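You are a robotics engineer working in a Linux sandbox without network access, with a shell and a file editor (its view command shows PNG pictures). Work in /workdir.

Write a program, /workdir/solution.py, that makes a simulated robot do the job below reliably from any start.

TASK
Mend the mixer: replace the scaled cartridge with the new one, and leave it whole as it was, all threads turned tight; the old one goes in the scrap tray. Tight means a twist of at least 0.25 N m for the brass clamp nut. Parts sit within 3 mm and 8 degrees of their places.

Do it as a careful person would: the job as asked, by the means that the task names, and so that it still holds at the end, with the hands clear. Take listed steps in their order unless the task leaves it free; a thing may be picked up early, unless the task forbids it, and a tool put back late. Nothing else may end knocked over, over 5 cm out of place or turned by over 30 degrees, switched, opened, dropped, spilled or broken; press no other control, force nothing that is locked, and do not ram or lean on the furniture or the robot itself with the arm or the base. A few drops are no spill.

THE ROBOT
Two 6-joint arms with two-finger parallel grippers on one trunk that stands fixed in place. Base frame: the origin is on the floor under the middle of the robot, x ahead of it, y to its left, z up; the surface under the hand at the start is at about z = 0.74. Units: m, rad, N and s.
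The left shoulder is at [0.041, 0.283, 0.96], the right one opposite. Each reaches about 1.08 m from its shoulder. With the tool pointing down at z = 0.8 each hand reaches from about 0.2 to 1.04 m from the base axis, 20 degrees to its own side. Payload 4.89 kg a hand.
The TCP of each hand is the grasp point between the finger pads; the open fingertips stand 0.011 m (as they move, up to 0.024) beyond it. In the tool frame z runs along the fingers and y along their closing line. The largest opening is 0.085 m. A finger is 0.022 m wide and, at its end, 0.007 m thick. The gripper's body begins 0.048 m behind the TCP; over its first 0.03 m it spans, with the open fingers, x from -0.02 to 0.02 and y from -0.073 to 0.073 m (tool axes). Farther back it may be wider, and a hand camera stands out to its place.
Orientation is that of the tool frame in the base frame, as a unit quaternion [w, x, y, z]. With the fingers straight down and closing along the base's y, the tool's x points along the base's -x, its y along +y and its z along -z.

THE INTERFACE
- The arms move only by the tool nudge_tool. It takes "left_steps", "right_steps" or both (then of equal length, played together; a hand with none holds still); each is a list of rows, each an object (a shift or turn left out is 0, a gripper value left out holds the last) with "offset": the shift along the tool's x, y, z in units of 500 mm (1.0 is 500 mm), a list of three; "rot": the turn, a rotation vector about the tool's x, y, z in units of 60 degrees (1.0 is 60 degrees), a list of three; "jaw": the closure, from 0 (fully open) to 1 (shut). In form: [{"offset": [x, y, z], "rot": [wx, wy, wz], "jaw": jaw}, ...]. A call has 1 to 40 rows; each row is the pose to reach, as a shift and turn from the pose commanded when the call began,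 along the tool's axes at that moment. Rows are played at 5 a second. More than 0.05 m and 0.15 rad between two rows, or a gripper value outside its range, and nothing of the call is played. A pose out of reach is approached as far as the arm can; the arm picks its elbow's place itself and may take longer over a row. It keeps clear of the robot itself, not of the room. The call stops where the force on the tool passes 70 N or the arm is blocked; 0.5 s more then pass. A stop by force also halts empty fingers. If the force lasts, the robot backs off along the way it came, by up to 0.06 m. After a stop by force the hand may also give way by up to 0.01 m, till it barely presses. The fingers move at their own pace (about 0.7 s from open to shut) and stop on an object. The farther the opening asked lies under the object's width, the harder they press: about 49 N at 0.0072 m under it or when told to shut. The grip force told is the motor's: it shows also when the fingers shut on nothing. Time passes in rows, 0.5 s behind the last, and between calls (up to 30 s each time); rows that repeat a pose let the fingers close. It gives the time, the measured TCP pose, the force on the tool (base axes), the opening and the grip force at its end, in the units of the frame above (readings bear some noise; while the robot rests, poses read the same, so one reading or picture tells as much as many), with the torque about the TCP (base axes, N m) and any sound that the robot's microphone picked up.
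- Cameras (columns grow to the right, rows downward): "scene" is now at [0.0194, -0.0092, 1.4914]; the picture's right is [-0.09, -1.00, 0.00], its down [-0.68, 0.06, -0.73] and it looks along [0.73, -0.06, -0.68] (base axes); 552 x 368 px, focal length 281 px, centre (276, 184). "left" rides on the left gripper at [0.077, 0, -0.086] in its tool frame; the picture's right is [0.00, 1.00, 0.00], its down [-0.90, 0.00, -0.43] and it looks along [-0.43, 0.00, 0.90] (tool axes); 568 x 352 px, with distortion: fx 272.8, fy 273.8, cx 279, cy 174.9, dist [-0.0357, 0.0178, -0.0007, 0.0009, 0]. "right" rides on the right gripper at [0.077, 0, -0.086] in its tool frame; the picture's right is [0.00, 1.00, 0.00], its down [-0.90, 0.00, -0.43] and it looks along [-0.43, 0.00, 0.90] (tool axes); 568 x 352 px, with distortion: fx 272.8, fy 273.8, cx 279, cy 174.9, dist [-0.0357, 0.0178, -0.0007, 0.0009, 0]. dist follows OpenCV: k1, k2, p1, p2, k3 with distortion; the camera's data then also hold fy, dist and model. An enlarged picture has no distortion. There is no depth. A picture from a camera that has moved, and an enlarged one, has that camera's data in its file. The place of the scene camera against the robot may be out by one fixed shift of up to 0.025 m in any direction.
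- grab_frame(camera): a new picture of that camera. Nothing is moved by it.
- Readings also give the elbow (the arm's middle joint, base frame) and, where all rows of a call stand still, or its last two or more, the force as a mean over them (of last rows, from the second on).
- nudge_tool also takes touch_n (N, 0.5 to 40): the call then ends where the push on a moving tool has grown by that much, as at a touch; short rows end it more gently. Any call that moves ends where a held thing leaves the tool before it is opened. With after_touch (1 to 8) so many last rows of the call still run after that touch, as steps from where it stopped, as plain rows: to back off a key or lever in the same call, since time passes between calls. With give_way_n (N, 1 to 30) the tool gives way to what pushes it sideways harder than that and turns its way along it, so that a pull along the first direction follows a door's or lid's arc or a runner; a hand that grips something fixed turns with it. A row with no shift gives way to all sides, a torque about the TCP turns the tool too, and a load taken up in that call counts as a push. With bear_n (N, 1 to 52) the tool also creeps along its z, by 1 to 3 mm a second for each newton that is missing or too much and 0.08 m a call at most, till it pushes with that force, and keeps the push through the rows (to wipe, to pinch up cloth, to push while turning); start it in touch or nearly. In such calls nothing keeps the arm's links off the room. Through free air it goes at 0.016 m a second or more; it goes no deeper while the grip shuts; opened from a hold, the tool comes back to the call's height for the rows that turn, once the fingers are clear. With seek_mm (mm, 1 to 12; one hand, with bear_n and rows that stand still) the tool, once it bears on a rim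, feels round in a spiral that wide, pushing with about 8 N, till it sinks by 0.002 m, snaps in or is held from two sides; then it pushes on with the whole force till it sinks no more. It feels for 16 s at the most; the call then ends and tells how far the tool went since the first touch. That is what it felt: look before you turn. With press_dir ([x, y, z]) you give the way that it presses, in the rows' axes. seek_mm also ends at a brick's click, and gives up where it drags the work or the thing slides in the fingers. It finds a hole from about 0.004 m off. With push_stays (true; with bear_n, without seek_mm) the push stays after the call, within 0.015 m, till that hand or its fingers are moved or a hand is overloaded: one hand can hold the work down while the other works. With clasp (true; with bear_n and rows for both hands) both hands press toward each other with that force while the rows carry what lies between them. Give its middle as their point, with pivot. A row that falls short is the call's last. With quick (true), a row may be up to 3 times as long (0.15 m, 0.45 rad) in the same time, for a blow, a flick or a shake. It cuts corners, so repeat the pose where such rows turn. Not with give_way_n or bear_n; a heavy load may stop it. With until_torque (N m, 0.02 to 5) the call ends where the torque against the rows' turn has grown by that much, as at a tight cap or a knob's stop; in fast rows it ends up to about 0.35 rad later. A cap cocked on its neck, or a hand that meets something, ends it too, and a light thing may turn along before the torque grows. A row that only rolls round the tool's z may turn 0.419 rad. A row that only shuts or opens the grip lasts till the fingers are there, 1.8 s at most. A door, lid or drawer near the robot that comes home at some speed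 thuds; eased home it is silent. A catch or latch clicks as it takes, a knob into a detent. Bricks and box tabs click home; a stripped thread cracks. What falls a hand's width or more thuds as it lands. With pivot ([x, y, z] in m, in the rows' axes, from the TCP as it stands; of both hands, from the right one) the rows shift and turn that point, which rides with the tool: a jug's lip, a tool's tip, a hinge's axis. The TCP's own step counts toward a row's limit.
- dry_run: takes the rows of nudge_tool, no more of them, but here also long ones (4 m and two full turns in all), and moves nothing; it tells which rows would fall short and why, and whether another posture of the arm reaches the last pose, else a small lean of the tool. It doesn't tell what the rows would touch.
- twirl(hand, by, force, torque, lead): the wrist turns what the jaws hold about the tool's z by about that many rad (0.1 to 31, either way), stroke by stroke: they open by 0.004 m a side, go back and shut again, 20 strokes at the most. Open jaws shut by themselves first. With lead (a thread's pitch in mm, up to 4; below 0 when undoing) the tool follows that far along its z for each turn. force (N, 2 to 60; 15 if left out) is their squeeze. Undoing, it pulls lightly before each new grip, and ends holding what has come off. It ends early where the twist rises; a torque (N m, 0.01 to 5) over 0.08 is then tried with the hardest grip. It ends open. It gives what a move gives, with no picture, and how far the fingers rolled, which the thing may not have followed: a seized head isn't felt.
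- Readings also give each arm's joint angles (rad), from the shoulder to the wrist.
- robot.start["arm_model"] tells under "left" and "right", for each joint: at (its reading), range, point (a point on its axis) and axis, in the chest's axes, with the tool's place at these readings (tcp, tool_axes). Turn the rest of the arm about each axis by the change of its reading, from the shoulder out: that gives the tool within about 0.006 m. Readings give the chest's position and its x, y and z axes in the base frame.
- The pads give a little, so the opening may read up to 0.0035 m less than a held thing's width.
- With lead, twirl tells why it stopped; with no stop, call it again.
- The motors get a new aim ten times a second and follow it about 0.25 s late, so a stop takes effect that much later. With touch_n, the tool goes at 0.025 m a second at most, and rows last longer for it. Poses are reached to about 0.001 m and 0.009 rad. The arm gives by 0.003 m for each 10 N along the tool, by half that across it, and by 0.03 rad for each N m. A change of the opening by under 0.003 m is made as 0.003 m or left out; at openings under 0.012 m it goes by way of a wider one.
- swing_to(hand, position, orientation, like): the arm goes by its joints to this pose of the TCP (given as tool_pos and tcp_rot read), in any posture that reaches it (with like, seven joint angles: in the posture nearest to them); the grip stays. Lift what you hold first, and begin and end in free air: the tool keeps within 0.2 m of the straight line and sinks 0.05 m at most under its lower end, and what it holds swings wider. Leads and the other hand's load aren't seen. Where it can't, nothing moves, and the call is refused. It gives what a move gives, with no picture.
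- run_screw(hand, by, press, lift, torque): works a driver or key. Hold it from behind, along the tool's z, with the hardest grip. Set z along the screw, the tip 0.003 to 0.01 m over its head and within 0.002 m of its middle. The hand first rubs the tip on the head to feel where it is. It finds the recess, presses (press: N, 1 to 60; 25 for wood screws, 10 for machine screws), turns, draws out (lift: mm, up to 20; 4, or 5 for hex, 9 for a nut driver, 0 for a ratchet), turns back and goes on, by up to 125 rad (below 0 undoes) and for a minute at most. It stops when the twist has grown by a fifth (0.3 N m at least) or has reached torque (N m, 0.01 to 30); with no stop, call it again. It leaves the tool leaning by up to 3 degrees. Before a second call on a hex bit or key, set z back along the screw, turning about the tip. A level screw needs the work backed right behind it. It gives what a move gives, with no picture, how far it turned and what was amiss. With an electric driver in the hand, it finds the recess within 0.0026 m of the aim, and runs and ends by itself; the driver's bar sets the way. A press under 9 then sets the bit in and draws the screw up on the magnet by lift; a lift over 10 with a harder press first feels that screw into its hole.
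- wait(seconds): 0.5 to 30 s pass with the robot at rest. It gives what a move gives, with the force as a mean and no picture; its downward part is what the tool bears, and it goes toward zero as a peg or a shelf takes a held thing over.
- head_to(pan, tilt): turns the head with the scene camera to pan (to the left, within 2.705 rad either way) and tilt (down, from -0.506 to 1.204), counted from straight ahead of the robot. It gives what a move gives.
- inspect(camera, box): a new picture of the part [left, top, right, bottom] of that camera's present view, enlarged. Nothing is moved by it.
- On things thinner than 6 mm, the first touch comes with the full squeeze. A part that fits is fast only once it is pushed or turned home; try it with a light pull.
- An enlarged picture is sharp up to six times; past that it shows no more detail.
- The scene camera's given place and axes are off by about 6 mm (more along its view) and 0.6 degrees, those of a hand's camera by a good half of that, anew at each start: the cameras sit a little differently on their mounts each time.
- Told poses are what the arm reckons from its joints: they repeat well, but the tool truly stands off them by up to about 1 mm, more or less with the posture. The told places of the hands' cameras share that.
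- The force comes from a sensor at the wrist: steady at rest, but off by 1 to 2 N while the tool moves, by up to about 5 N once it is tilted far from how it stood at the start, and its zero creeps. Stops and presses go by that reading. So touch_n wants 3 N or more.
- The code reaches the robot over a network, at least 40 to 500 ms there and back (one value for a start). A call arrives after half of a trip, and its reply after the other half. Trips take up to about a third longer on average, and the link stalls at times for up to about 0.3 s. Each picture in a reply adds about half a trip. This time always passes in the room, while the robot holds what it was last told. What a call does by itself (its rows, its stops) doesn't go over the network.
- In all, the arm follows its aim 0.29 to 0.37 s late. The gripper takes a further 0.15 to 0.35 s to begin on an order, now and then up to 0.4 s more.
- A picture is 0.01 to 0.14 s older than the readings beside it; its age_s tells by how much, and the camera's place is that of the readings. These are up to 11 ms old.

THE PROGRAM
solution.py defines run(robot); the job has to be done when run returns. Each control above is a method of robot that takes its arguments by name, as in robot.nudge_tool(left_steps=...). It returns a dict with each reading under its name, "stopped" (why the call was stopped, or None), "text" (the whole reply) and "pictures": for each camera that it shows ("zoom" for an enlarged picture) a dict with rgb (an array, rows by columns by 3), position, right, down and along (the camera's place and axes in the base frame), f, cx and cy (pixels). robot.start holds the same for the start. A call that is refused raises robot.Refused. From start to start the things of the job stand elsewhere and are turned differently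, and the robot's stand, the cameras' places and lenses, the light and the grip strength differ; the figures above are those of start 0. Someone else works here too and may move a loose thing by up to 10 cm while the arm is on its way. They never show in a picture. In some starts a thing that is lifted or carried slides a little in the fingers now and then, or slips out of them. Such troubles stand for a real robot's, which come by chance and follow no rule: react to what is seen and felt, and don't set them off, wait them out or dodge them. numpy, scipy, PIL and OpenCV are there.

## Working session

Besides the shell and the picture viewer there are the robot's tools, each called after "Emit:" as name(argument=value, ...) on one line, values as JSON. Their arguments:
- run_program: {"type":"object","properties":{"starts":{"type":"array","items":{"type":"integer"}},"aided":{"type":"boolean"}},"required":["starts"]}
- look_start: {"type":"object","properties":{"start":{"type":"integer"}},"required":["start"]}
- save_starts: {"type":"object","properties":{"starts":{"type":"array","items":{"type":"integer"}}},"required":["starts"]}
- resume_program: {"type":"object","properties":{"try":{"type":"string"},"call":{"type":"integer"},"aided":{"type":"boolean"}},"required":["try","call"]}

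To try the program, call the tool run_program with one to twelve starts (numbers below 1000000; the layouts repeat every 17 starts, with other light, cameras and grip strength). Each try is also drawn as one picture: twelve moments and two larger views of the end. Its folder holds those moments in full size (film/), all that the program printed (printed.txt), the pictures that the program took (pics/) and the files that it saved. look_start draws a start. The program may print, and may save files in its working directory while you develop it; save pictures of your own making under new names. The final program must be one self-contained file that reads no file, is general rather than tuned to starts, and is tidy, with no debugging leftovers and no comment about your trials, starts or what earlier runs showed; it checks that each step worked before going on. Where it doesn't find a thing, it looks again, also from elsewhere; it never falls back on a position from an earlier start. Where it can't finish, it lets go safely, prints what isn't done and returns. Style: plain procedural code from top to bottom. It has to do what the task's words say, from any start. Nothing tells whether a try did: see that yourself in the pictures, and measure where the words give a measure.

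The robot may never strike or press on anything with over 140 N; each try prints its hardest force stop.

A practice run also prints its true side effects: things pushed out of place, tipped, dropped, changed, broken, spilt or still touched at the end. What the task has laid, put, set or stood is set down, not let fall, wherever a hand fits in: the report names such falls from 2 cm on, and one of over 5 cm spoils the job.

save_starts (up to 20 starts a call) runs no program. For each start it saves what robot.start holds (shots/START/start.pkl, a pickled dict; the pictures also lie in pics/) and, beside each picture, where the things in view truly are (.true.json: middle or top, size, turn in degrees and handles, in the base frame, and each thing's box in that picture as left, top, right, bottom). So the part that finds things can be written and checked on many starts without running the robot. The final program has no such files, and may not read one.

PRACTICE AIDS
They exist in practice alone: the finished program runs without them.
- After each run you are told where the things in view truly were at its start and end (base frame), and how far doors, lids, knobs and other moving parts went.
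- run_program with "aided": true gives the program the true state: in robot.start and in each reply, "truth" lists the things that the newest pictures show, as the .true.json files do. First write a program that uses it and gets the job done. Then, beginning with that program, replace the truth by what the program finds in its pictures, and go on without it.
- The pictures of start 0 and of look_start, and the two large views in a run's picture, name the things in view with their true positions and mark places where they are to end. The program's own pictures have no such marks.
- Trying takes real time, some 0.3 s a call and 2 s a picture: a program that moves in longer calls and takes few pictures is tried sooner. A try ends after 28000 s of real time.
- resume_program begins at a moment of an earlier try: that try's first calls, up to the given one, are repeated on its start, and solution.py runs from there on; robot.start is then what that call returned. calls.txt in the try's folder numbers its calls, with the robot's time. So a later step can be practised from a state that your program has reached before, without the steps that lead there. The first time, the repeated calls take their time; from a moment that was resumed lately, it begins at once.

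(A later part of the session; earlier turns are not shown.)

```bash
cd /workdir && cat dev/p2_vis.py
```

```text
# ---------------------------------------------------------------- pictures

def project(view, points):
    local = (np.asarray(points) - view["pose"][:3, 3]) @ view["pose"][:3, :3]
    return view["centre"] + view["f"] * local[..., :2] / np.maximum(local[..., 2:], 0.005)


def unproject(view, pixels, z):
    """Where the rays through these pixels meet the level z."""
    flat = (np.asarray(pixels, float) - view["centre"]) / view["f"]
    rays = np.concatenate([flat, np.ones_like(flat[..., :1])], -1) @ view["pose"][:3, :3].T
    return view["pose"][:3, 3] + rays * (z - view["pose"][2, 3]) / np.minimum(rays[..., 2:], -0.02)


def sample(image, pixels):
    """Bilinear samples of an image; zero outside it."""
    grid = np.asarray(pixels, np.float32).reshape(len(pixels), -1, 2)
    return cv2.remap(image, grid, None, cv2.INTER_LINEAR).reshape(np.shape(pixels)[:-1] + image.shape[2:])


def camera_of(picture, correction):
    pose = np.eye(4)
    pose[:3, :3] = Rotation.from_matrix(np.c_[picture["right"], picture["down"], picture["along"]]).as_matrix()
    pose[:3, 3] = picture["position"]
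    return dict(pose=pose @ twisted(np.eye(4), np.zeros(3), correction), f=picture["f"],
                centre=np.array([picture["cx"], picture["cy"]]))


def make_view(picture, grey, correction, tool, gap):
    """A picture with its camera, colours against the table's grey, edges, and what the fingers leave free."""
    view = camera_of(picture, correction)
    colour = np.log(cv2.GaussianBlur(picture["rgb"] * np.float32(1) / np.float32(grey), (0, 0), 1.0) + 0.1)
    view["red"], view["blue"] = colour[..., 0] - colour[..., 1], colour[..., 2] - colour[..., 0]
    view["light"] = colour.mean(2)
    gx, gy = cv2.Sobel(colour, -1, 1, 0, scale=0.125), cv2.Sobel(colour, -1, 0, 1, scale=0.125)
    power = (gx ** 2 + gy ** 2).sum(2)
    view["edges"] = np.dstack([(gx ** 2 - gy ** 2).sum(2), (2 * gx * gy).sum(2)])
    view["floor"] = 10 * np.percentile(power, 30) + 1e-4
    view["ridges"] = view["edges"] / (power + view["floor"])[..., None]
    view["free"] = np.ones(power.shape, np.float32)
    for side in (-1, 1):
        for half, outer, near, far in ((0.012, 0.009, -0.03, 0.023), (0.02, 0.04, -0.085, -0.017)):
            box = [[x, side * (gap / 2 + y), z] for x in (-half, half) for y in (-0.0005, outer) for z in (near, far)]
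            cv2.fillConvexPoly(view["free"], cv2.convexHull(project(view, carry_over(tool, box)).astype(np.int32)), 0)
    return view


def image_outline(view, name, pose):
    """The part's outline in the picture: its points, pixels, normals, and the share not hidden or cut off."""
    points, tangents = outline(name, pose, view["pose"][:3, 3])
    cell = 0.002 * view["f"] / np.linalg.norm(pose[:3, 3] - view["pose"][:3, 3])
    spaced = np.unique(np.round(project(view, points) / cell) @ [1, 4096], return_index=True)[1]
    points, tangents = points[spaced], tangents[spaced]
    pixels = project(view, points)
    along = project(view, points + tangents * 1e-4) - pixels
    normals = along[:, ::-1] * [1, -1] / (np.linalg.norm(along, axis=1, keepdims=True) + 1e-9)
    free = sample(view["free"], pixels) > 0.99
    return points[free], pixels[free], normals[free], free.mean()


def agreement(edges, pixels, normals):
    """How strongly edges run across the normals at these pixels (points by places by 2)."""
    doubled = np.c_[normals[:, 0] ** 2 - normals[:, 1] ** 2, 2 * normals[:, 0] * normals[:, 1]]
    return np.einsum("ijk,ik->ij", sample(edges, pixels), doubled)


def slide(views, name, pose, reach):
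    """Slide the outline over the pictures; gives the best score and the pose shifted level to that place."""
    centre, first = middle(name, pose), views[0]
    span = reach * first["f"] / np.linalg.norm(centre - first["pose"][:3, 3])
    steps = np.linspace(-span, span, 2 * int(min(span / 2, 14)) + 3)
    places = unproject(first, project(first, centre) + np.dstack(np.meshgrid(steps, steps)).reshape(-1, 2), centre[2])
    scores = np.zeros(len(places))
    for view in views:
        _, pixels, normals, share = image_outline(view, name, pose)
        if share > 0.3:
            shifts = project(view, places) - project(view, centre)
            scores += agreement(view["ridges"], pixels[::2, None] + shifts, normals[::2]).mean(0) / len(views)
    return scores.max(), shifted(pose, (places[scores.argmax()] - centre) * scores.any())


def nearest_edges(view, pixels, normals, reach):
    """For each outline pixel: how far along its normal an edge lies, and how far that edge can be trusted."""
    steps = np.arange(-reach - 1, reach + 1.1, 0.5)
    power = agreement(view["edges"], pixels[:, None] + normals[:, None] * steps[:, None], normals)
    strength = np.sqrt(np.maximum(power, 0) / view["floor"])
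    peaks = (strength[:, 2:-2] >= np.maximum(strength[:, :-4], strength[:, 4:])) * strength[:, 2:-2]
    best = (np.sqrt(peaks) * np.exp(-0.7 * (steps[2:-2] / reach) ** 2)).argmax(1)
    rows = np.arange(len(best))
    before, top, after = (strength[rows, best + k] for k in (0, 2, 4))
    miss = steps[best + 2] + np.clip((after - before) / (4 * top - 2 * before - 2 * after + 1e-6), -1, 1)
    return miss, peaks[rows, best] ** 2 / (peaks[rows, best] ** 2 + 2)


def refine(views, name, pose, freedom, axes):
    """Draw the outline onto the nearest edges; freedom is how far it may shift and turn along the axes."""
    start, pivot, twist = pose, middle(name, pose), np.zeros(6)
    basis = np.kron(np.eye(2), axes) * freedom
    for reach in (8, 6, 5, 4, 3, 3, 2, 2):
        terms, score = [], 0.0
        for view in views:
            points, pixels, normals, share = image_outline(view, name, pose)
            if share > 0.3:
                miss, trust = nearest_edges(view, pixels, normals, reach)
                motions = [basis[:3, k] + np.cross(basis[3:, k], points - pivot) for k in range(6)]
                slopes = [((project(view, points + m * 1e-3) - pixels) * normals).sum(1) * 1e3 for m in motions]
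                terms.append([miss, trust, *slopes])
                score += np.mean(trust * np.exp(-0.5 * (miss / 1.2) ** 2)) * min(share / 0.6, 1) / len(views)
        if not terms:
            break
        miss, trust, *slopes = np.hstack(terms)
        slopes, step = np.transpose(slopes), np.zeros(6)
        for scale in (reach, reach / 2, reach / 3):
            weight = 0.3 * trust / (1 + ((miss - slopes @ step) / scale) ** 2) ** 2
            step = np.linalg.solve(slopes.T * weight @ slopes + np.eye(6), slopes.T @ (weight * miss) - twist)
        twist += step
        pose = twisted(start, pivot, basis @ twist)
    return score, pose


def fit(views, name, guesses, reach, freedom, axes=np.eye(3), tries=3):
    """The best score and pose of a part in one or more views, starting from several guesses."""
    ranked = sorted((slide(views, name, guess, reach) for guess in guesses), key=lambda found: -found[0])
    return max((refine(views, name, pose, freedom, axes) for _, pose in ranked[:tries]), key=lambda found: found[0])


def blobs(mask, least):
    """The patches of a mask that have at least this many pixels, each as an array of its pixels."""
    count, labels, stats, _ = cv2.connectedComponentsWithStats(mask.astype(np.uint8))
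    return [np.argwhere(labels == k)[:, ::-1] for k in range(1, count) if stats[k, 4] >= least]


def find_dots(view, z):
    """Pixels of each red and blue pair that has the size of the lever's two dots, if it lies at height z."""
    spots = []
    for channel in (view["red"], view["blue"]):
        spots.append([])
        for blob in blobs(channel > 0.3, 5):
            strength = channel[blob[:, 1], blob[:, 0]]
            weight = np.clip(strength / strength.max() * 4 - 1.5, 0, 1)
            place = weight @ blob / weight.sum()
            corner, *sides = unproject(view, place + [[0, 0], [1, 0], [0, 1]], z)
            area = weight.sum() * np.linalg.norm(np.cross(*(sides - corner)))
            if 8e-6 < area < 6e-5:
                spots[-1].append((place, corner))
    return [np.array([red, blue]) for red, p in spots[0] for blue, q in spots[1] if 0.0085 < apart(p, q) < 0.016]
```

```bash
cd /workdir && cat dev/p3_plan.py dev/p4_motion.py
```

```text
# ---------------------------------------------------------------- reach and room

def hand_frame(position, yaw, tilt=0.0):
    """Fingers down and the camera behind them as seen along yaw; tilt swings the fingertips forward."""
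    return frame(position, yaw, np.pi - tilt)


def tilt_of(tool):
    return np.arctan2(tool[:3, 2] @ direction(yaw_of(tool)), -tool[2, 2])


def backed(tool, distance):
    return shifted(tool, -distance * tool[:3, 2])


def heading(hand, tool):
    """The direction of the arm's plane; the wrist rolls almost half a turn either way from it."""
    x, y, _ = backed(tool, 0.242)[:3, 3] - SHOULDER[hand]
    return np.arctan2(y, x) + np.sign(SHOULDER[hand][1]) * np.arcsin(min(0.1333 / np.hypot(x, y), 1))


def wrist_points(hand, tool):
    """The crossings of the three wrist joints, from the tool toward the forearm."""
    across = direction(heading(hand, tool) + np.pi / 2)
    link = np.cross(tool[:3, 2], across)
    outer = backed(tool, 0.242)[:3, 3]
    inner = outer - 0.0997 * link / np.linalg.norm(link)
    return np.array([outer, inner, inner + np.sign(SHOULDER[hand][1]) * 0.1333 * across])


def reaches(hand, tool, spare=0.0005):
    """Whether a pose is within the arm's length and the wrist's range, clear of the resting arm and the wall."""
    outer, inner, forearm = wrist_points(hand, tool)
    rolled = np.arccos(np.clip(tool[:3, 0] @ (inner - outer) / 0.0997, -1, 1))
    across = max(abs(point[1] - SHOULDER[hand][1]) for point in (tool[:3, 3], outer, inner))
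    if hand == "left" and max(outer[1], forearm[1]) > world["mixer"][1, 3] + 0.615:
        return False
    return rolled < 3.0 and across < 0.62 and 0.25 < apart(forearm, SHOULDER[hand]) and \
        np.linalg.norm(forearm - SHOULDER[hand]) < 0.8169 - spare


def is_dead_end(hand, tool):
    """Whether the hand has failed to get to a pose like this one."""
    return any(hand == tried and np.linalg.norm(pose[:3, 3] - tool[:3, 3]) < 0.07 and np.trace(pose[:3, :3].T @ tool[:3, :3]) > 2.8
               for tried, pose in world["dead_ends"])


def hand_spheres(gap):
    """The gripper and its camera as spheres (x, y, z, radius) in the tool frame."""
    tip = np.interp(gap, [0.03, 0.06, OPEN], [0.023, 0.02, 0.012]) - 0.004
    spheres = [(0, 0, -0.07, 0.024), (0, 0, -0.115, 0.042), (0, 0, -0.17, 0.045)]
    for side in (-1, 1):
        spheres += [(x, side * (gap / 2 + 0.004), z, 0.004) for x in (-0.007, 0, 0.007) for z in (tip, 0.004, -0.01)]
        spheres += [(0, side * (gap / 2 + 0.012), -0.03, 0.013), (0, side * (gap / 4 + 0.033), -0.06, 0.02),
                    (0.077, side * 0.015, -0.1, 0.022)]
    return np.array(spheres)


def part_blocks(name, pose):
    """A part as blocks: (pose of the middle, half sizes, whether it is round)."""
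    model = MODELS[name]
    blocks = [(pose @ frame(UP * model["height"] / 2), [WIDTH[name] / 2, 0, model["height"] / 2], True)]
    for x0, x1, half, z0, z1, rise in model["bars"]:
        slope = np.arctan2(rise, x1 - x0)
        blocks.append((pose @ frame([(x0 + x1) / 2, 0, (z0 + z1 + rise) / 2], 0, slope),
                       [(x1 - x0) / 2, half, (z1 - z0) / 2], False))
    return blocks


def other_parts(name):
    return [block for other, pose in world["places"].items() if other != name for block in part_blocks(other, pose)]


def distances(points, blocks):
    """Distance of each point from the nearest block."""
    nearest = np.full(len(points), 1.0)
    for pose, half, is_round in blocks:
        local = abs((points - pose[:3, 3]) @ pose[:3, :3])
        over = np.c_[np.hypot(local[:, 0], local[:, 1]) - half[0], local[:, 2] - half[2]] if is_round else local - half
        nearest = np.minimum(nearest, np.linalg.norm(np.maximum(over, 0), axis=1) + np.minimum(over.max(1), 0))
    return nearest


def clearance(hand, tools, gap, load=None):
    """How far the hand stays from the things on the table, and above the table, along these poses."""
    spheres = hand_spheres(gap)
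    if load is not None:
        name, grasp = load
        spheres = np.r_[spheres, np.pad(carry_over(grasp, MODELS[name]["points"][::4]), [(0, 0), (0, 1)])]
    points = np.vstack([np.r_[carry_over(tool, spheres[:, :3]), wrist_points(hand, tool)] for tool in tools])
    radii = np.tile(np.r_[spheres[:, 3], 0.065, 0.065, 0.065], len(tools))
    return (distances(points, [*world["fixtures"].values(), *other_parts(None)]) - radii).min(), (points[:, 2] - radii).min() - TABLE


def line(hand, start, goal, step):
    """Tool poses along a straight line; the wrist goes round the way that its range allows."""
    yaws = [heading(hand, tool) + wrap(yaw_of(tool) - heading(hand, tool)) for tool in (start, goal)]
    first, last = np.r_[start[:3, 3], yaws[0], tilt_of(start)], np.r_[goal[:3, 3], yaws[1], tilt_of(goal)]
    change = last - first
    count = int(max(np.linalg.norm(change[:3]) / step, (np.linalg.norm(change[3:]) + 0.02) / 0.12)) + 1
    return [hand_frame(p[:3], p[3], p[4]) for p in np.linspace(first, last, count + 1)[1:]]


def route(hand, start, goal, gap, load):
    """Way points up, across and down that keep clear of everything; none if there is no such way."""
    ends = clearance(hand, [start, goal], gap, load)[0]
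    above = 0.075 if apart(start[:3, 3], goal[:3, 3]) > 0.03 else 0.01
    rising = start[2, 3] < goal[2, 3]
    heights = sorted(itertools.product(np.arange(TABLE + 0.04, TABLE + 0.42, 0.01), (0, 0.03, 0.06, 0.09)),
                     key=lambda height: height[0] - height[1] / 4)
    for margin, spare in ((0.02, 0.0005), (0.005, 0.0005), (0.02, -0.03)):
        for level, slope in heights:
            a = shifted(start, UP * max(level - slope * rising - start[2, 3], 0))
            b = shifted(goal, UP * max(level - slope * (not rising) - goal[2, 3], 0))
            across = [a] + line(hand, a, b, 0.015)
            aside, height = clearance(hand, across, gap, load)
            if aside < margin or height < above:
                continue
            upright = line(hand, start, a, 0.015) + line(hand, b, goal, 0.015)
            if reaches(hand, goal) and all(reaches(hand, tool, spare) for tool in across[1:]) and \
                    clearance(hand, upright, gap, load)[0] > min(ends, 0.005) - 0.002:
                return [a, b, goal]
    return []

# ---------------------------------------------------------------- moving

def tool_pose(hand):
    w, x, y, z = world["reading"][hand + "_tcp_rot"]
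    pose = frame(world["reading"][hand + "_tool_pos"])
    pose[:3, :3] = Rotation.from_quat([x, y, z, w]).as_matrix()
    return pose


def opening(hand):
    return world["reading"][hand + "_grip_width"]


def lifting_force(hand):
    """The upward force on the tool, against its reading in free air."""
    return world["reading"][hand + "_contact_force"][2] - world["rest_force"]


def play(hand, steps, gap=None, **options):
    """Play poses given in the tool's present frame; tells whether a touch or a torque ended them."""
    rows = [{"offset": (step[:3, 3] / 0.5).tolist(),
             "rot": (Rotation.from_matrix(step[:3, :3]).as_rotvec() * 3 / np.pi).tolist()} for step in steps]
    if gap is not None:
        for row in rows:
            row["jaw"] = float(np.clip(1 - gap / OPEN, 0, 1))
    try:
        reply = world["reading"] = world["robot"].nudge_tool(**{hand + "_steps": rows}, **options)
    except world["robot"].Refused as refusal:
        raise Setback(f"a move was refused: {refusal}")
    for text in reply["text"].splitlines():
        if text.startswith("heard"):
            world["sounds"] += re.findall("snap|pop", text)
    stopped = reply["stopped"] or ""
    if world["load"] and ("left the tool" in stopped or opening(hand) < EMPTY):
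        raise Setback(note_slip(hand))
    if stopped and not options and "left the tool" not in stopped:
        raise Setback(stopped)
    return bool(stopped)


def is_at_mixer(hand):
    offset = tool_pose(hand)[:3, 3] - on_mixer(HOVER)[:3, 3]
    return np.hypot(*offset[:2]) < 0.06 and offset[2] < -0.002


def note_slip(hand):
    """Feel whether a part that slipped hangs by an end; if not, it is lost, and so is all that it may have hit."""
    name, grasp = world["load"]
    world["load"], world["ready"] = None, False
    play(hand, [np.eye(4)], 0.0)
    if opening(hand) > EMPTY and not is_at_mixer(hand):
        world["load"] = name, grasp
        return f"the {name} shifted in the fingers"
    for other in loose_parts():
        forget(other)
    world["places"][name] = tool_pose(hand) @ grasp
    forget(name)
    if opening(hand) > EMPTY:
        play(hand, [np.eye(4)], opening(hand) + 0.02)
    return f"the {name} slipped out of the fingers"


def move(hand, goal, step=0.03, gap=None, **options):
    """Go straight to a pose; tells whether a touch ended the move."""
    while True:
        start = tool_pose(hand)
        poses = line(hand, start, goal, step)
        turning = abs(wrap(yaw_of(poses[0]) - yaw_of(start))) * len(poses) > 2.2
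        batch = poses[:min(len(poses) // 2 + 1, 20) if turning else 40]
        touched = play(hand, [np.linalg.inv(start) @ pose for pose in batch], gap, **options)
        if touched or len(batch) == len(poses):
            return touched


def settle(hand, goal):
    """Take out what is left of the error after a long move."""
    for _ in range(2):
        error = np.linalg.inv(tool_pose(hand)) @ goal
        if np.linalg.norm(error[:3, 3]) > 0.0005 or Rotation.from_matrix(error[:3, :3]).magnitude() > 0.008:
            play(hand, [twisted(np.eye(4), np.zeros(3), 0.6 * np.r_[
                error[:3, 3], Rotation.from_matrix(error[:3, :3]).as_rotvec()])] * 2)


def travel(hand, goal, gap=None):
    """Go to a pose in free air by a way that is clear."""
    if world["busy"] != hand:
        rest(world["busy"])
        world["busy"] = hand
    for point in route(hand, tool_pose(hand), goal, max(opening(hand), gap or 0), world["load"]):
        if not np.allclose(point, tool_pose(hand), atol=0.002):
            move(hand, point, 0.022 if world["load"] else 0.04, gap)
    if np.linalg.norm(tool_pose(hand)[:3, 3] - goal[:3, 3]) > 0.006:
        world["dead_ends"].append((hand, goal))
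        raise Setback(f"the {hand} hand found no way to its place")


def rest(hand):
    travel(hand, hand_frame([0.5, SHOULDER[hand][1], TABLE + 0.3], 0), OPEN)


def nudge(hand, rise):
    """A small step up or down from the commanded pose, with time for the force to settle."""
    play(hand, [frame(tool_pose(hand)[2, :3] * rise)] * 3)


def close_on(hand, name, pose, any_width=False):
    """Grip a part that has this pose, and check its width."""
    before = opening(hand)
    play(hand, [np.eye(4)], 0.0)
    if opening(hand) < EMPTY or abs(opening(hand) - WIDTH[name]) > 0.0045 and not any_width:
        play(hand, [np.eye(4)], before)
        forget(name)
        raise Setback(f"the fingers missed the {name}")
    grasp = np.linalg.inv(tool_pose(hand)) @ pose
    world["load"] = name, grasp if any_width else shifted(grasp, [0, -middle(name, grasp)[1], 0])
    world["grip_tilt"] = tilt_of(tool_pose(hand))
    del world["places"][name]


def let_go(hand, wider=0.02):
    name, grasp = world["load"]
    world["load"], world["places"][name] = None, tool_pose(hand) @ grasp
    play(hand, [np.eye(4)], max(WIDTH[name], opening(hand)) + wider)


def held_pose(hand):
    return tool_pose(hand) @ world["load"][1]


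def tool_for(pose, grasp, extra_tilt=0.0):
    """The tool pose that puts a held part at this pose."""
    tool = pose @ np.linalg.inv(grasp)
    tool = hand_frame(tool[:3, 3], yaw_of(tool), tilt_of(tool) + extra_tilt)
    return shifted(tool, pose[:3, 3] - (tool @ grasp)[:3, 3])


def feel_down(hand, depth):
    """Lower the hand until it touches; tells whether it did."""
    world["rest_force"] = world["reading"][hand + "_contact_force"][2]
    return move(hand, shifted(tool_pose(hand), -UP * depth), 0.0025, touch_n=4)


def push_down(hand, limit):
    """Push in small steps until a snap is heard or the force is reached, then ease off."""
    heard = len(world["sounds"])
    for _ in range(16):
        if lifting_force(hand) > limit or "snap" in world["sounds"][heard:]:
            break
        nudge(hand, -0.003)
    for _ in range(4):
        if lifting_force(hand) > 4:
            nudge(hand, min(lifting_force(hand) * 0.0004, 0.008))


def roll(hand, angle, rate=0.4, **options):
    """Turn the wrist, clockwise from above; a held nut is followed along its thread."""
    lead = PITCH / (2 * np.pi) if world["load"] else 0
    for _ in range(2):
        turns = np.linspace(0, angle / 2, int(abs(angle) / 2 / rate) + 2)[1:]
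        if play(hand, [frame(UP * lead * turn, turn) for turn in turns], **options):
            return True
    return False


def hover(hand, yaw=None):
    """The upright hand over the mixer, as high as is needed and the arm reaches."""
    for extra in (0.008, 0.004, 0.002, 0):
        tool = hand_frame(on_mixer(HOVER + extra)[:3, 3], yaw_of(world["mixer"]) if yaw is None else yaw)
        if reaches(hand, tool, 0.001):
            break
    return tool
```

```bash
cd /workdir && cat dev/p5_find.py
```

```text
# ---------------------------------------------------------------- finding things

def look(hand, point=None, half=0.05):
    """A picture from a hand's camera: the whole view, or enlarged around a point."""
    camera = world["cameras"][hand]
    tool = tool_pose(hand)
    size = camera["size"]
    box = np.r_[0, 0, size]
    if point is not None:
        lens = dict(camera["lens"], pose=tool @ camera["mount"])
        depth = (point - lens["pose"][:3, 3]) @ lens["pose"][:3, 2]
        extent = size * np.clip(half * lens["f"] / max(depth, 0.02) / size[1], 1 / 12, 1 / 2)
        centre = np.clip(project(lens, point), extent, size - extent)
        box = np.r_[centre - extent, centre + extent]
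    picture = world["robot"].inspect(camera=hand, box=np.round(box).astype(int).tolist())["pictures"]["zoom"]
    return dict(make_view(picture, camera["grey"], camera["correction"], tool, opening(hand)), picture=picture)


def aim(hand, point, distance, tilt, yaw=None):
    """A tool pose from which the camera sees the point, this far away, clear of the fingers."""
    if yaw is None:
        yaw = heading(hand, hand_frame(point, 0))
    tool = hand_frame(np.zeros(3), yaw, tilt)
    return shifted(tool, point - carry_over(tool @ world["cameras"][hand]["mount"], np.array([0, -0.08, 1]) * distance))


def on_mixer(height, turn=0.0):
    return world["mixer"] @ frame(UP * height, turn)


def note_mixer(lever):
    """Take the mixer's place from that of its lever."""
    mixer = world["mixer"] = frame(lever[:3, 3] - UP * SEAT[LEVER], yaw_of(lever))
    world["fixtures"].update(plinth=(mixer @ frame(UP * 0.01), [0.05, 0.075, 0.01], False),
                             tabs=(mixer, [0.012, 0.098, 0.006], False),
                             body=(mixer @ frame(UP * 0.04), [0.03, 0, 0.04], True),
                             collar=(mixer @ frame(UP * 0.08), [0.0215, 0, 0.014], True),
                             spout=(mixer @ frame([-0.062, 0, 0.055]), [0.065, 0.016, 0.02], False))
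    for name in (LEVER, DOME, NUT, OLD):
        world["places"][name] = on_mixer(SEAT[name])


def lever_from_dots(view, dots, z):
    red, blue = unproject(view, dots, z)
    return frame((red + blue) / 2 - UP * DOTS[0, 2], np.arctan2(blue[0] - red[0], red[1] - blue[1]))


def find_mixer(hand):
    """Search the table tile by tile for the lever, by its two dots and its outline."""
    z = TABLE + SEAT[LEVER] + DOTS[0, 2]
    for x, y in ((0.58, -0.1), (0.5, -0.3), (0.45, 0.05), (0.7, -0.2)):
        travel(hand, hand_frame([x, y, TABLE + 0.36], 0, 0.15), OPEN)
        wide = look(hand)
        size = world["cameras"][hand]["size"]
        for tile in sorted(itertools.product((0.5, 0.28, 0.72), (0.42, 0.17, 0.67)), key=lambda t: abs(t[0] - 0.5)):
            view = look(hand, unproject(wide, size * tile, z), 0.065)
            for dots in find_dots(view, z):
                lever = lever_from_dots(view, dots, z)
                if fit([view], LEVER, [lever], 0.003, np.array([0.003, 0.003, 0.005, 0.02, 0.02, 0.1]))[0] > SEEN:
                    return note_mixer(lever)
    raise GiveUp("the mixer isn't to be seen")


def find_leaflet(view):
    """Note the standing leaflet behind the mixer as an obstacle, from the step to white along its foot."""
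    lanes = np.arange(-0.45, 0.45, 0.01)
    edges = np.array(list(itertools.product(np.arange(-0.4, 0.4, 0.01), np.arange(0.06, 0.3, 0.003))))
    x, y = np.broadcast_arrays(edges[:, :1] * lanes + edges[:, 1:], lanes)
    before, behind = (project(view, carry_over(world["mixer"], np.dstack([x + step, y, 0 * x])))
                      for step in (-0.006, 0.006))
    grey = view["free"] * (abs(view["red"]) < 0.15) * (abs(view["blue"]) < 0.3)
    steps = (sample(view["light"], behind) - sample(view["light"], before) > 0.2) & \
        (sample(grey, before) * sample(grey, behind) > 0.9)
    steps = cv2.morphologyEx(steps.astype(np.uint8), cv2.MORPH_OPEN, np.ones((1, 3))) > 0
    best = steps.sum(1).argmax()
    (slope, offset), along = edges[best], lanes[steps[best]]
    if len(along) >= 12:
        centre, seen = (along.min() + along.max()) / 2, np.ptp(along) / 2
        foot = world["mixer"] @ frame([offset + slope * centre, centre, 0], -np.arctan(slope), 0.38)
        world["fixtures"]["leaflet"] = foot @ frame([0.05, 0, 0.15]), [0.053, max(seen, 0.43 - seen), 0.15], False


def find_tray(view):
    """Note the red tray's place, if it is seen whole."""
    for blob in blobs((view["red"] > 0.6) & (view["blue"] < -0.4), 300):
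        rim = unproject(view, blob, TABLE + 0.018)[:, :2]
        centre, sides, angle = cv2.minAreaRect(rim.astype(np.float32))
        if np.allclose(sorted(sides), [0.1, 0.132], atol=0.02):
            tray = world["tray"] = frame([*centre, TABLE + 0.004], np.radians(angle))
            for k in range(4):
                wall = tray @ frame(np.zeros(3), k * np.pi / 2) @ frame([sides[k % 2] / 2 - 0.004, 0, 0.007])
                world["fixtures"][f"tray wall {k}"] = wall, [0.004, sides[1 - k % 2] / 2, 0.011], False
            return True
    return False


def calibrate(hand):
    """Find the lever's exact place and the camera's error on its mount from several views of the dots."""
    sights = []
    for tilt, back, roll in ((0.4, 0.12, 0), (0.5, 0.07, 0), (0, 0.028, -1.5), (0, 0.028, 1.5), (0, 0.028, None),
                             (0, -0.002, None)):
        top = on_mixer(SEAT[LEVER] + DOTS[0, 2])
        yaw = yaw_of(top) if roll is None else heading(hand, hand_frame(top[:3, 3], 0)) + roll
        travel(hand, backed(hand_frame(top[:3, 3], yaw, tilt), back))
        view = look(hand, top[:3, 3], 0.03 + back / 10)
        for dots in find_dots(view, top[2, 3])[:1]:
            sights.append((view["picture"], dots, 0.0005 if tilt else 0.00015))
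        if len(sights) < 2:
            if not sights:
                raise Setback("the lever's dots aren't where they were seen")
            note_mixer(lever_from_dots(view, sights[0][1], top[2, 3]))
            continue

        def misfit(guess):
            terms = [guess[:3] / 0.004, guess[3:6] / 0.007, [(guess[8] - TABLE - SEAT[LEVER]) / 0.0015]]
            points = carry_over(frame(guess[6:9], guess[9]), DOTS)
            for picture, dots, tolerance in sights:
                lens = camera_of(picture, guess[:6])
                error = (project(lens, points) - dots) / lens["f"] * np.linalg.norm(lens["pose"][:3, 3] - points[0])
                terms += [error.mean(0) / tolerance, (error[0] - error[1]) / 0.00002]
            return np.concatenate(terms)

        lever = on_mixer(SEAT[LEVER])
        solution = least_squares(misfit, np.r_[np.zeros(6), lever[:3, 3], yaw_of(lever)], x_scale=0.001)
        world["cameras"][hand]["correction"] = solution.x[:6]
        note_mixer(frame(solution.x[6:9], solution.x[9]))
    if len(sights) < 5 or solution.cost > 150:
        raise Setback("the views of the lever don't agree")


def has_its_colour(view, name, pose):
    """Only the new cartridge is blue, and only the nut is brass."""
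    model = MODELS[name]
    rim = model["points"][np.hypot(*model["points"][:, :2].T) > model["radius"] - 1e-4]
    body = np.zeros(view["free"].shape, np.uint8)
    hull = cv2.convexHull(project(view, carry_over(pose, rim[np.hypot(*rim[:, :2].T) < model["radius"] + 1e-4])).astype(np.int32))
    tint = view["blue"][(cv2.fillConvexPoly(body, hull, 1) > 0) & (view["free"] > 0)]
    return len(tint) > 0 and (np.mean(tint > 0.4) > 0.25) == (name == NEW) and (np.mean(tint < -0.8) > 0.3) == (name == NUT)


def resting_poses(name, place):
    """The ways in which a part can rest at a place: upright, upside down and on its side, in all directions."""
    yaws = np.arange(48) * np.pi / 24
    if name == LEVER:
        ways = [(yaw, pitch, spin) for yaw in yaws
                for pitch, spin in ((0, 0), (3.05, 0), (2.75, 0), (np.pi / 2, 1.75), (np.pi / 2, -1.75))]
    elif name in (DOME, NUT):
        ways = [(0, 0, 0), (0, np.pi, 0)] + [(yaw, lean, 0) for yaw in yaws[::2] for lean in (0.4, np.pi / 2, 2.75)]
    else:
        ways = [(yaw, 0, 0) for yaw in yaws[:12:2]] + [(yaw, lean, 0.7) for yaw in yaws[::2] for lean in (0.5, 1.25, np.pi / 2)]
    poses = []
    for way in ways:
        pose = frame(np.zeros(3), *way)
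        lowest = carry_over(pose, MODELS[name]["points"])[:, 2].min()
        poses.append(shifted(pose, place - np.r_[middle(name, pose)[:2], lowest]))
    return poses


def perched_poses(name):
    """The ways in which a part can hang on the mixer's top."""
    yaws = np.arange(24) * np.pi / 12
    ways = [(yaw, lean, -yaw) for yaw in yaws[::3] for lean in (0.2, 0.45, 0.75, 1.1)] + [(0, 0, 0)]
    if name == LEVER:
        ways += [(yaw, lean, 0) for yaw in yaws for lean in (0, -0.3)]
    return [on_mixer(height) @ frame(np.zeros(3), *way) for way in ways
            for height in np.arange(SEAT[name], SEAT[name] + 0.05, 0.012)]


def key_in_sight(view, pose):
    """Whether the new cartridge's white key stands out from its blue body where this pose has it."""
    tint = sample(view["blue"], project(view, carry_over(pose, [[-0.019, y, 0.0148] for y in (-0.002, 0, 0.002)])))
    return np.median(tint) < 0.25


def likely_places(view, name):
    """Where a part may lie in a wide view: at patches of its colour, or at all-round edges that nothing known explains."""
    known = [block for key, block in world["fixtures"].items() if name not in (NEW, NUT) or key == "leaflet"]
    for pose, half, is_round in known + other_parts(name) * (name not in (NEW, NUT)):
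        ring = [direction(angle) * half[0] for angle in np.arange(12) * np.pi / 6] if is_round else \
            [[x, y, 0] for x in (-half[0], half[0]) for y in (-half[1], half[1])]
        corners = carry_over(pose, np.r_[ring + UP * half[2], ring - UP * half[2]])
        cv2.fillConvexPoly(view["free"], cv2.convexHull(project(view, corners).astype(np.int32)), 0)
    free = cv2.erode(view["free"], np.ones((7, 7)))
    if name in (NEW, NUT):
        tinted = view["blue"] > 0.4 if name == NEW else (view["blue"] < -0.8) & (view["red"] < 0.6)
        signs = 3 * cv2.GaussianBlur(free * tinted, (0, 0), 12)
    else:
        ridges = view["ridges"] * (free * (np.linalg.norm(view["ridges"], axis=2) > 0.5))[..., None]
        signs = cv2.GaussianBlur(np.linalg.norm(ridges, axis=2), (0, 0), 12) - \
            np.linalg.norm(cv2.GaussianBlur(ridges, (0, 0), 12), axis=2)
    peaks = np.argwhere((signs == cv2.dilate(signs, np.ones((31, 31)))) & (signs > 0.25))
    places = [unproject(view, peak[::-1], TABLE + 0.02) for peak in sorted(peaks, key=lambda peak: -signs[tuple(peak)])]
    on_table = [place for place in places if np.all(abs(place - world["mixer"][:3, 3])[:2] < [0.38, 0.6])]
    return [place for place in on_table if apart(place, view["pose"][:3, 3]) < 0.5][:3]


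def try_travel(hand, tool):
    """Go to a pose to look from, if it has room and the arm gets there."""
    if tool[0, 3] < 0.25 or not reaches(hand, tool, 0.01) or clearance(hand, [tool], OPEN)[0] < 0.02:
        return False
    try:
        travel(hand, tool, OPEN)
    except Setback:
        return False
    return True


def overlook(point, distance, turns):
    """Bring a camera over a point, turned by the first of these angles that works; gives its hand, or None."""
    for turn, hand, tilt in itertools.product(turns, ("right", "left"), (-0.1, 0.1, 0.3)):
        if try_travel(hand, aim(hand, point, distance, tilt, heading(hand, hand_frame(point, 0)) + turn)):
            return hand
    return None


def study(name, place, turn):
    """Fit a part near a place to pictures taken side by side; its score and pose."""
    hand = overlook(place, 0.24, (turn, turn + 1, turn - 1))
    first, views = hand and tool_pose(hand), []
    for aside in (0, 0.08, -0.08, 0.04, -0.04) if hand else ():
        if len(views) < 3 and try_travel(hand, shifted(first, first[:3, 1] * aside)):
            views.append(look(hand, place, 0.11))
    if len(views) < 2:
        return 0.0, None
    if place[2] > TABLE + 0.1:
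        guesses = perched_poses(name)
    else:
        by_plinth = distances(place[None], [world["fixtures"]["plinth"]])[0] < 0.02
        guesses = [pose for z in (0, 0.02)[:1 + by_plinth] for pose in resting_poses(name, np.r_[place[:2], TABLE + z])]
    score, pose = fit(views, name, guesses, 0.025, np.array([0.01, 0.01, 0.006, 0.2, 0.2, 0.2]), tries=12)
    points = carry_over(pose, MODELS[name]["points"])
    solids = [block for key, block in world["fixtures"].items() if key != "collar"]
    sunk = points[:, 2].min() < TABLE - 0.012 or distances(points, solids).min() < -0.009
    clutter = 0.05 * (apart(middle(name, pose), world["mixer"][:3, 3]) < 0.12)
    return (score - clutter) * (not sunk and has_its_colour(views[0], name, pose)), pose


def places_to_try(name, turn):
    """Places where a lost part may be: where it was, what shows round there, on the mixer, and what shows elsewhere."""
    last = np.r_[world["lost_at"][name][:2], TABLE + 0.02]
    from_mixer = apart(last, world["mixer"][:3, 3])
    if from_mixer > 0.1 and world["lost_at"][name][2] < TABLE + 0.045:
        yield last
    grid = [carry_over(world["mixer"], [x, y, 0]) for x in (-0.25, 0.05) for y in (-0.45, -0.15, 0.15, 0.45)]
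    for point in [last] + sorted(grid, key=lambda point: apart(point, last)):
        hand = overlook(point, 0.34, [turn])
        yield from likely_places(look(hand), name) if hand else ()
        if point is last and from_mixer < 0.13:
            yield from carry_over(world["mixer"], [[0, 0, 0.125], [0, -0.055, 0.035], [0, 0.055, 0.035]])


def search(name):
    """Find a lost part: a clear find counts at once, a fair one after a whole round; each round looks from another side."""
    world["searches"][name] += 1
    for turn in np.roll([1.3, -1.3, 0], world["searches"][name]):
        if turn == 0 and name != NEW and apart(world["lost_at"][name], world["mixer"][:3, 3]) < 0.05:
            if look_on_mixer(name) is not None:
                return
        tried, best, pose = [], FAIR, None
        for place in places_to_try(name, turn):
            if all(np.linalg.norm(place - other) > 0.02 for other in tried):
                tried.append(place)
                best, pose = max((best, pose), study(name, place, turn), key=lambda found: found[0])
                if best > CLEAR:
                    break
        if pose is not None:
            for other in loose_parts():
                if distances(middle(name, pose)[None], part_blocks(other, world["places"][other]))[0] < 0.008:
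                    forget(other)
            world["places"][name] = pose
            return
    raise GiveUp(f"the {name} isn't to be found")


def is_on_mixer(name):
    """Whether a part is known to be upright on the mixer's axis."""
    offset = np.linalg.inv(on_mixer(SEAT[name])) @ world["places"][name]
    return np.hypot(*offset[:2, 3]) < 0.005 and offset[2, 3] > -0.01 and lean_of(offset) < 0.15


def loose_parts():
    return [name for name in world["places"] if not is_on_mixer(name)]


def forget(name):
    """Count a part as lost, so that it is searched for before anything else is done."""
    world["lost_at"].pop(name, None)
    world["lost_at"][name] = middle(name, world["places"].pop(name))


def confirm(hand, name):
    """Look at a loose part again and note its place; if it isn't there, it counts as lost."""
    pose = world["places"][name]
    view = look(hand, middle(name, pose), 0.085 if name == LEVER else 0.055)
    guesses = [pose @ frame(np.zeros(3), spin) for spin in ((0, -0.4, 0.4, 0.8) if name in (NEW, OLD) else (0,))]
    if name == LEVER and lean_of(pose) < 0.8:
        z = pose[2, 3] + DOTS[0, 2]
        guesses = [lever_from_dots(view, dots, z) for dots in find_dots(view, z)] + guesses * bool(lean_of(pose) > 0.12)
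    freedom = np.array([0.01, 0.01, 0.002, 0.04, 0.04, 0.3])
    score, pose = fit([view], name, guesses, 0.015, freedom, tries=4) if guesses else (0, pose)
    if score and lean_of(pose) < 0.12 and abs(pose[2, 3] - TABLE) < 0.006 and hand == "right":
        standing = frame([*pose[:2, 3], TABLE], yaw_of(pose))
        score, pose = fit([view], name, [standing], 0.004, freedom * [1, 1, 0.1, 0.01, 0.01, 1])
    if score > SEEN and has_its_colour(view, name, pose):
        world["places"][name] = pose
        return view
    forget(name)
    return None


def match_dots(view, pose):
    """The lever's pose shifted and spun so that its dots lie where they are seen; None if they aren't seen."""
    for dots in find_dots(view, carry_over(pose, DOTS)[0, 2]):
        change = least_squares(lambda x: (project(view, carry_over(pose @ frame(x[:3], x[3]), DOTS)) - dots).ravel(),
                               np.zeros(4)).x
        if np.linalg.norm(change[:3]) < 0.02:
            return pose @ frame(change[:3], change[3])
    return None


def measure_grasp(hand):
    """See how the part really sits in the fingers; tells whether it was seen."""
    name, grasp = world["load"]
    tool = tool_pose(hand)
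    view = look(hand, middle(name, tool @ grasp), 0.05)
    spins = (0, -0.15, 0.15, -0.3, 0.3) if len(MODELS[name]["bars"]) else (0,)
    guesses = [tool @ frame([0, 0, sunk], 0, tilt) @ grasp @ frame(np.zeros(3), spin)
               for sunk in np.arange(5) * 0.007 for tilt in (0, -0.15, 0.15, -0.3, 0.3) for spin in spins]
    score, pose = fit([view], name, guesses, 0.008, np.array([0.003, 0.001, 0.003, 0.01, 0.08, 0.1]), tool[:3, :3], 6)
    if name == LEVER and lean_of(pose) < 0.4:
        pose = match_dots(view, pose)
    if score < SEEN or pose is None:
        return False
    world["load"] = name, np.linalg.inv(tool) @ pose
    return True


def look_on_mixer(name):
    """Look at the mixer from the front and note a part on it; gives its height above its seat, or None if it isn't there."""
    hand, seat = "right", on_mixer(SEAT[name])
    travel(hand, backed(hand_frame(carry_over(seat, UP * GRIP[name]), yaw_of(seat), 0.45), 0.065), OPEN)
    view = look(hand, middle(name, seat), 0.045)
    guesses = [shifted(seat, UP * rise) for rise in (0, 0.004, 0.008, 0.013, 0.02)]
    score, pose = fit([view], name, guesses, 0.001, np.array([0.0001, 0.0001, 0.005, 0.01, 0.01, 0.1]), tries=5)
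    dotted = match_dots(view, pose) if name == LEVER else pose
    if score < 0.75 * SEEN or dotted is None or not has_its_colour(view, name, pose):
        return None
    pose = pose @ frame(np.zeros(3), yaw_of(dotted) - yaw_of(pose))
    world["places"][name] = pose
    return pose[2, 3] - seat[2, 3] + max(lean_of(pose) - 0.05, 0) * WIDTH[name]
```

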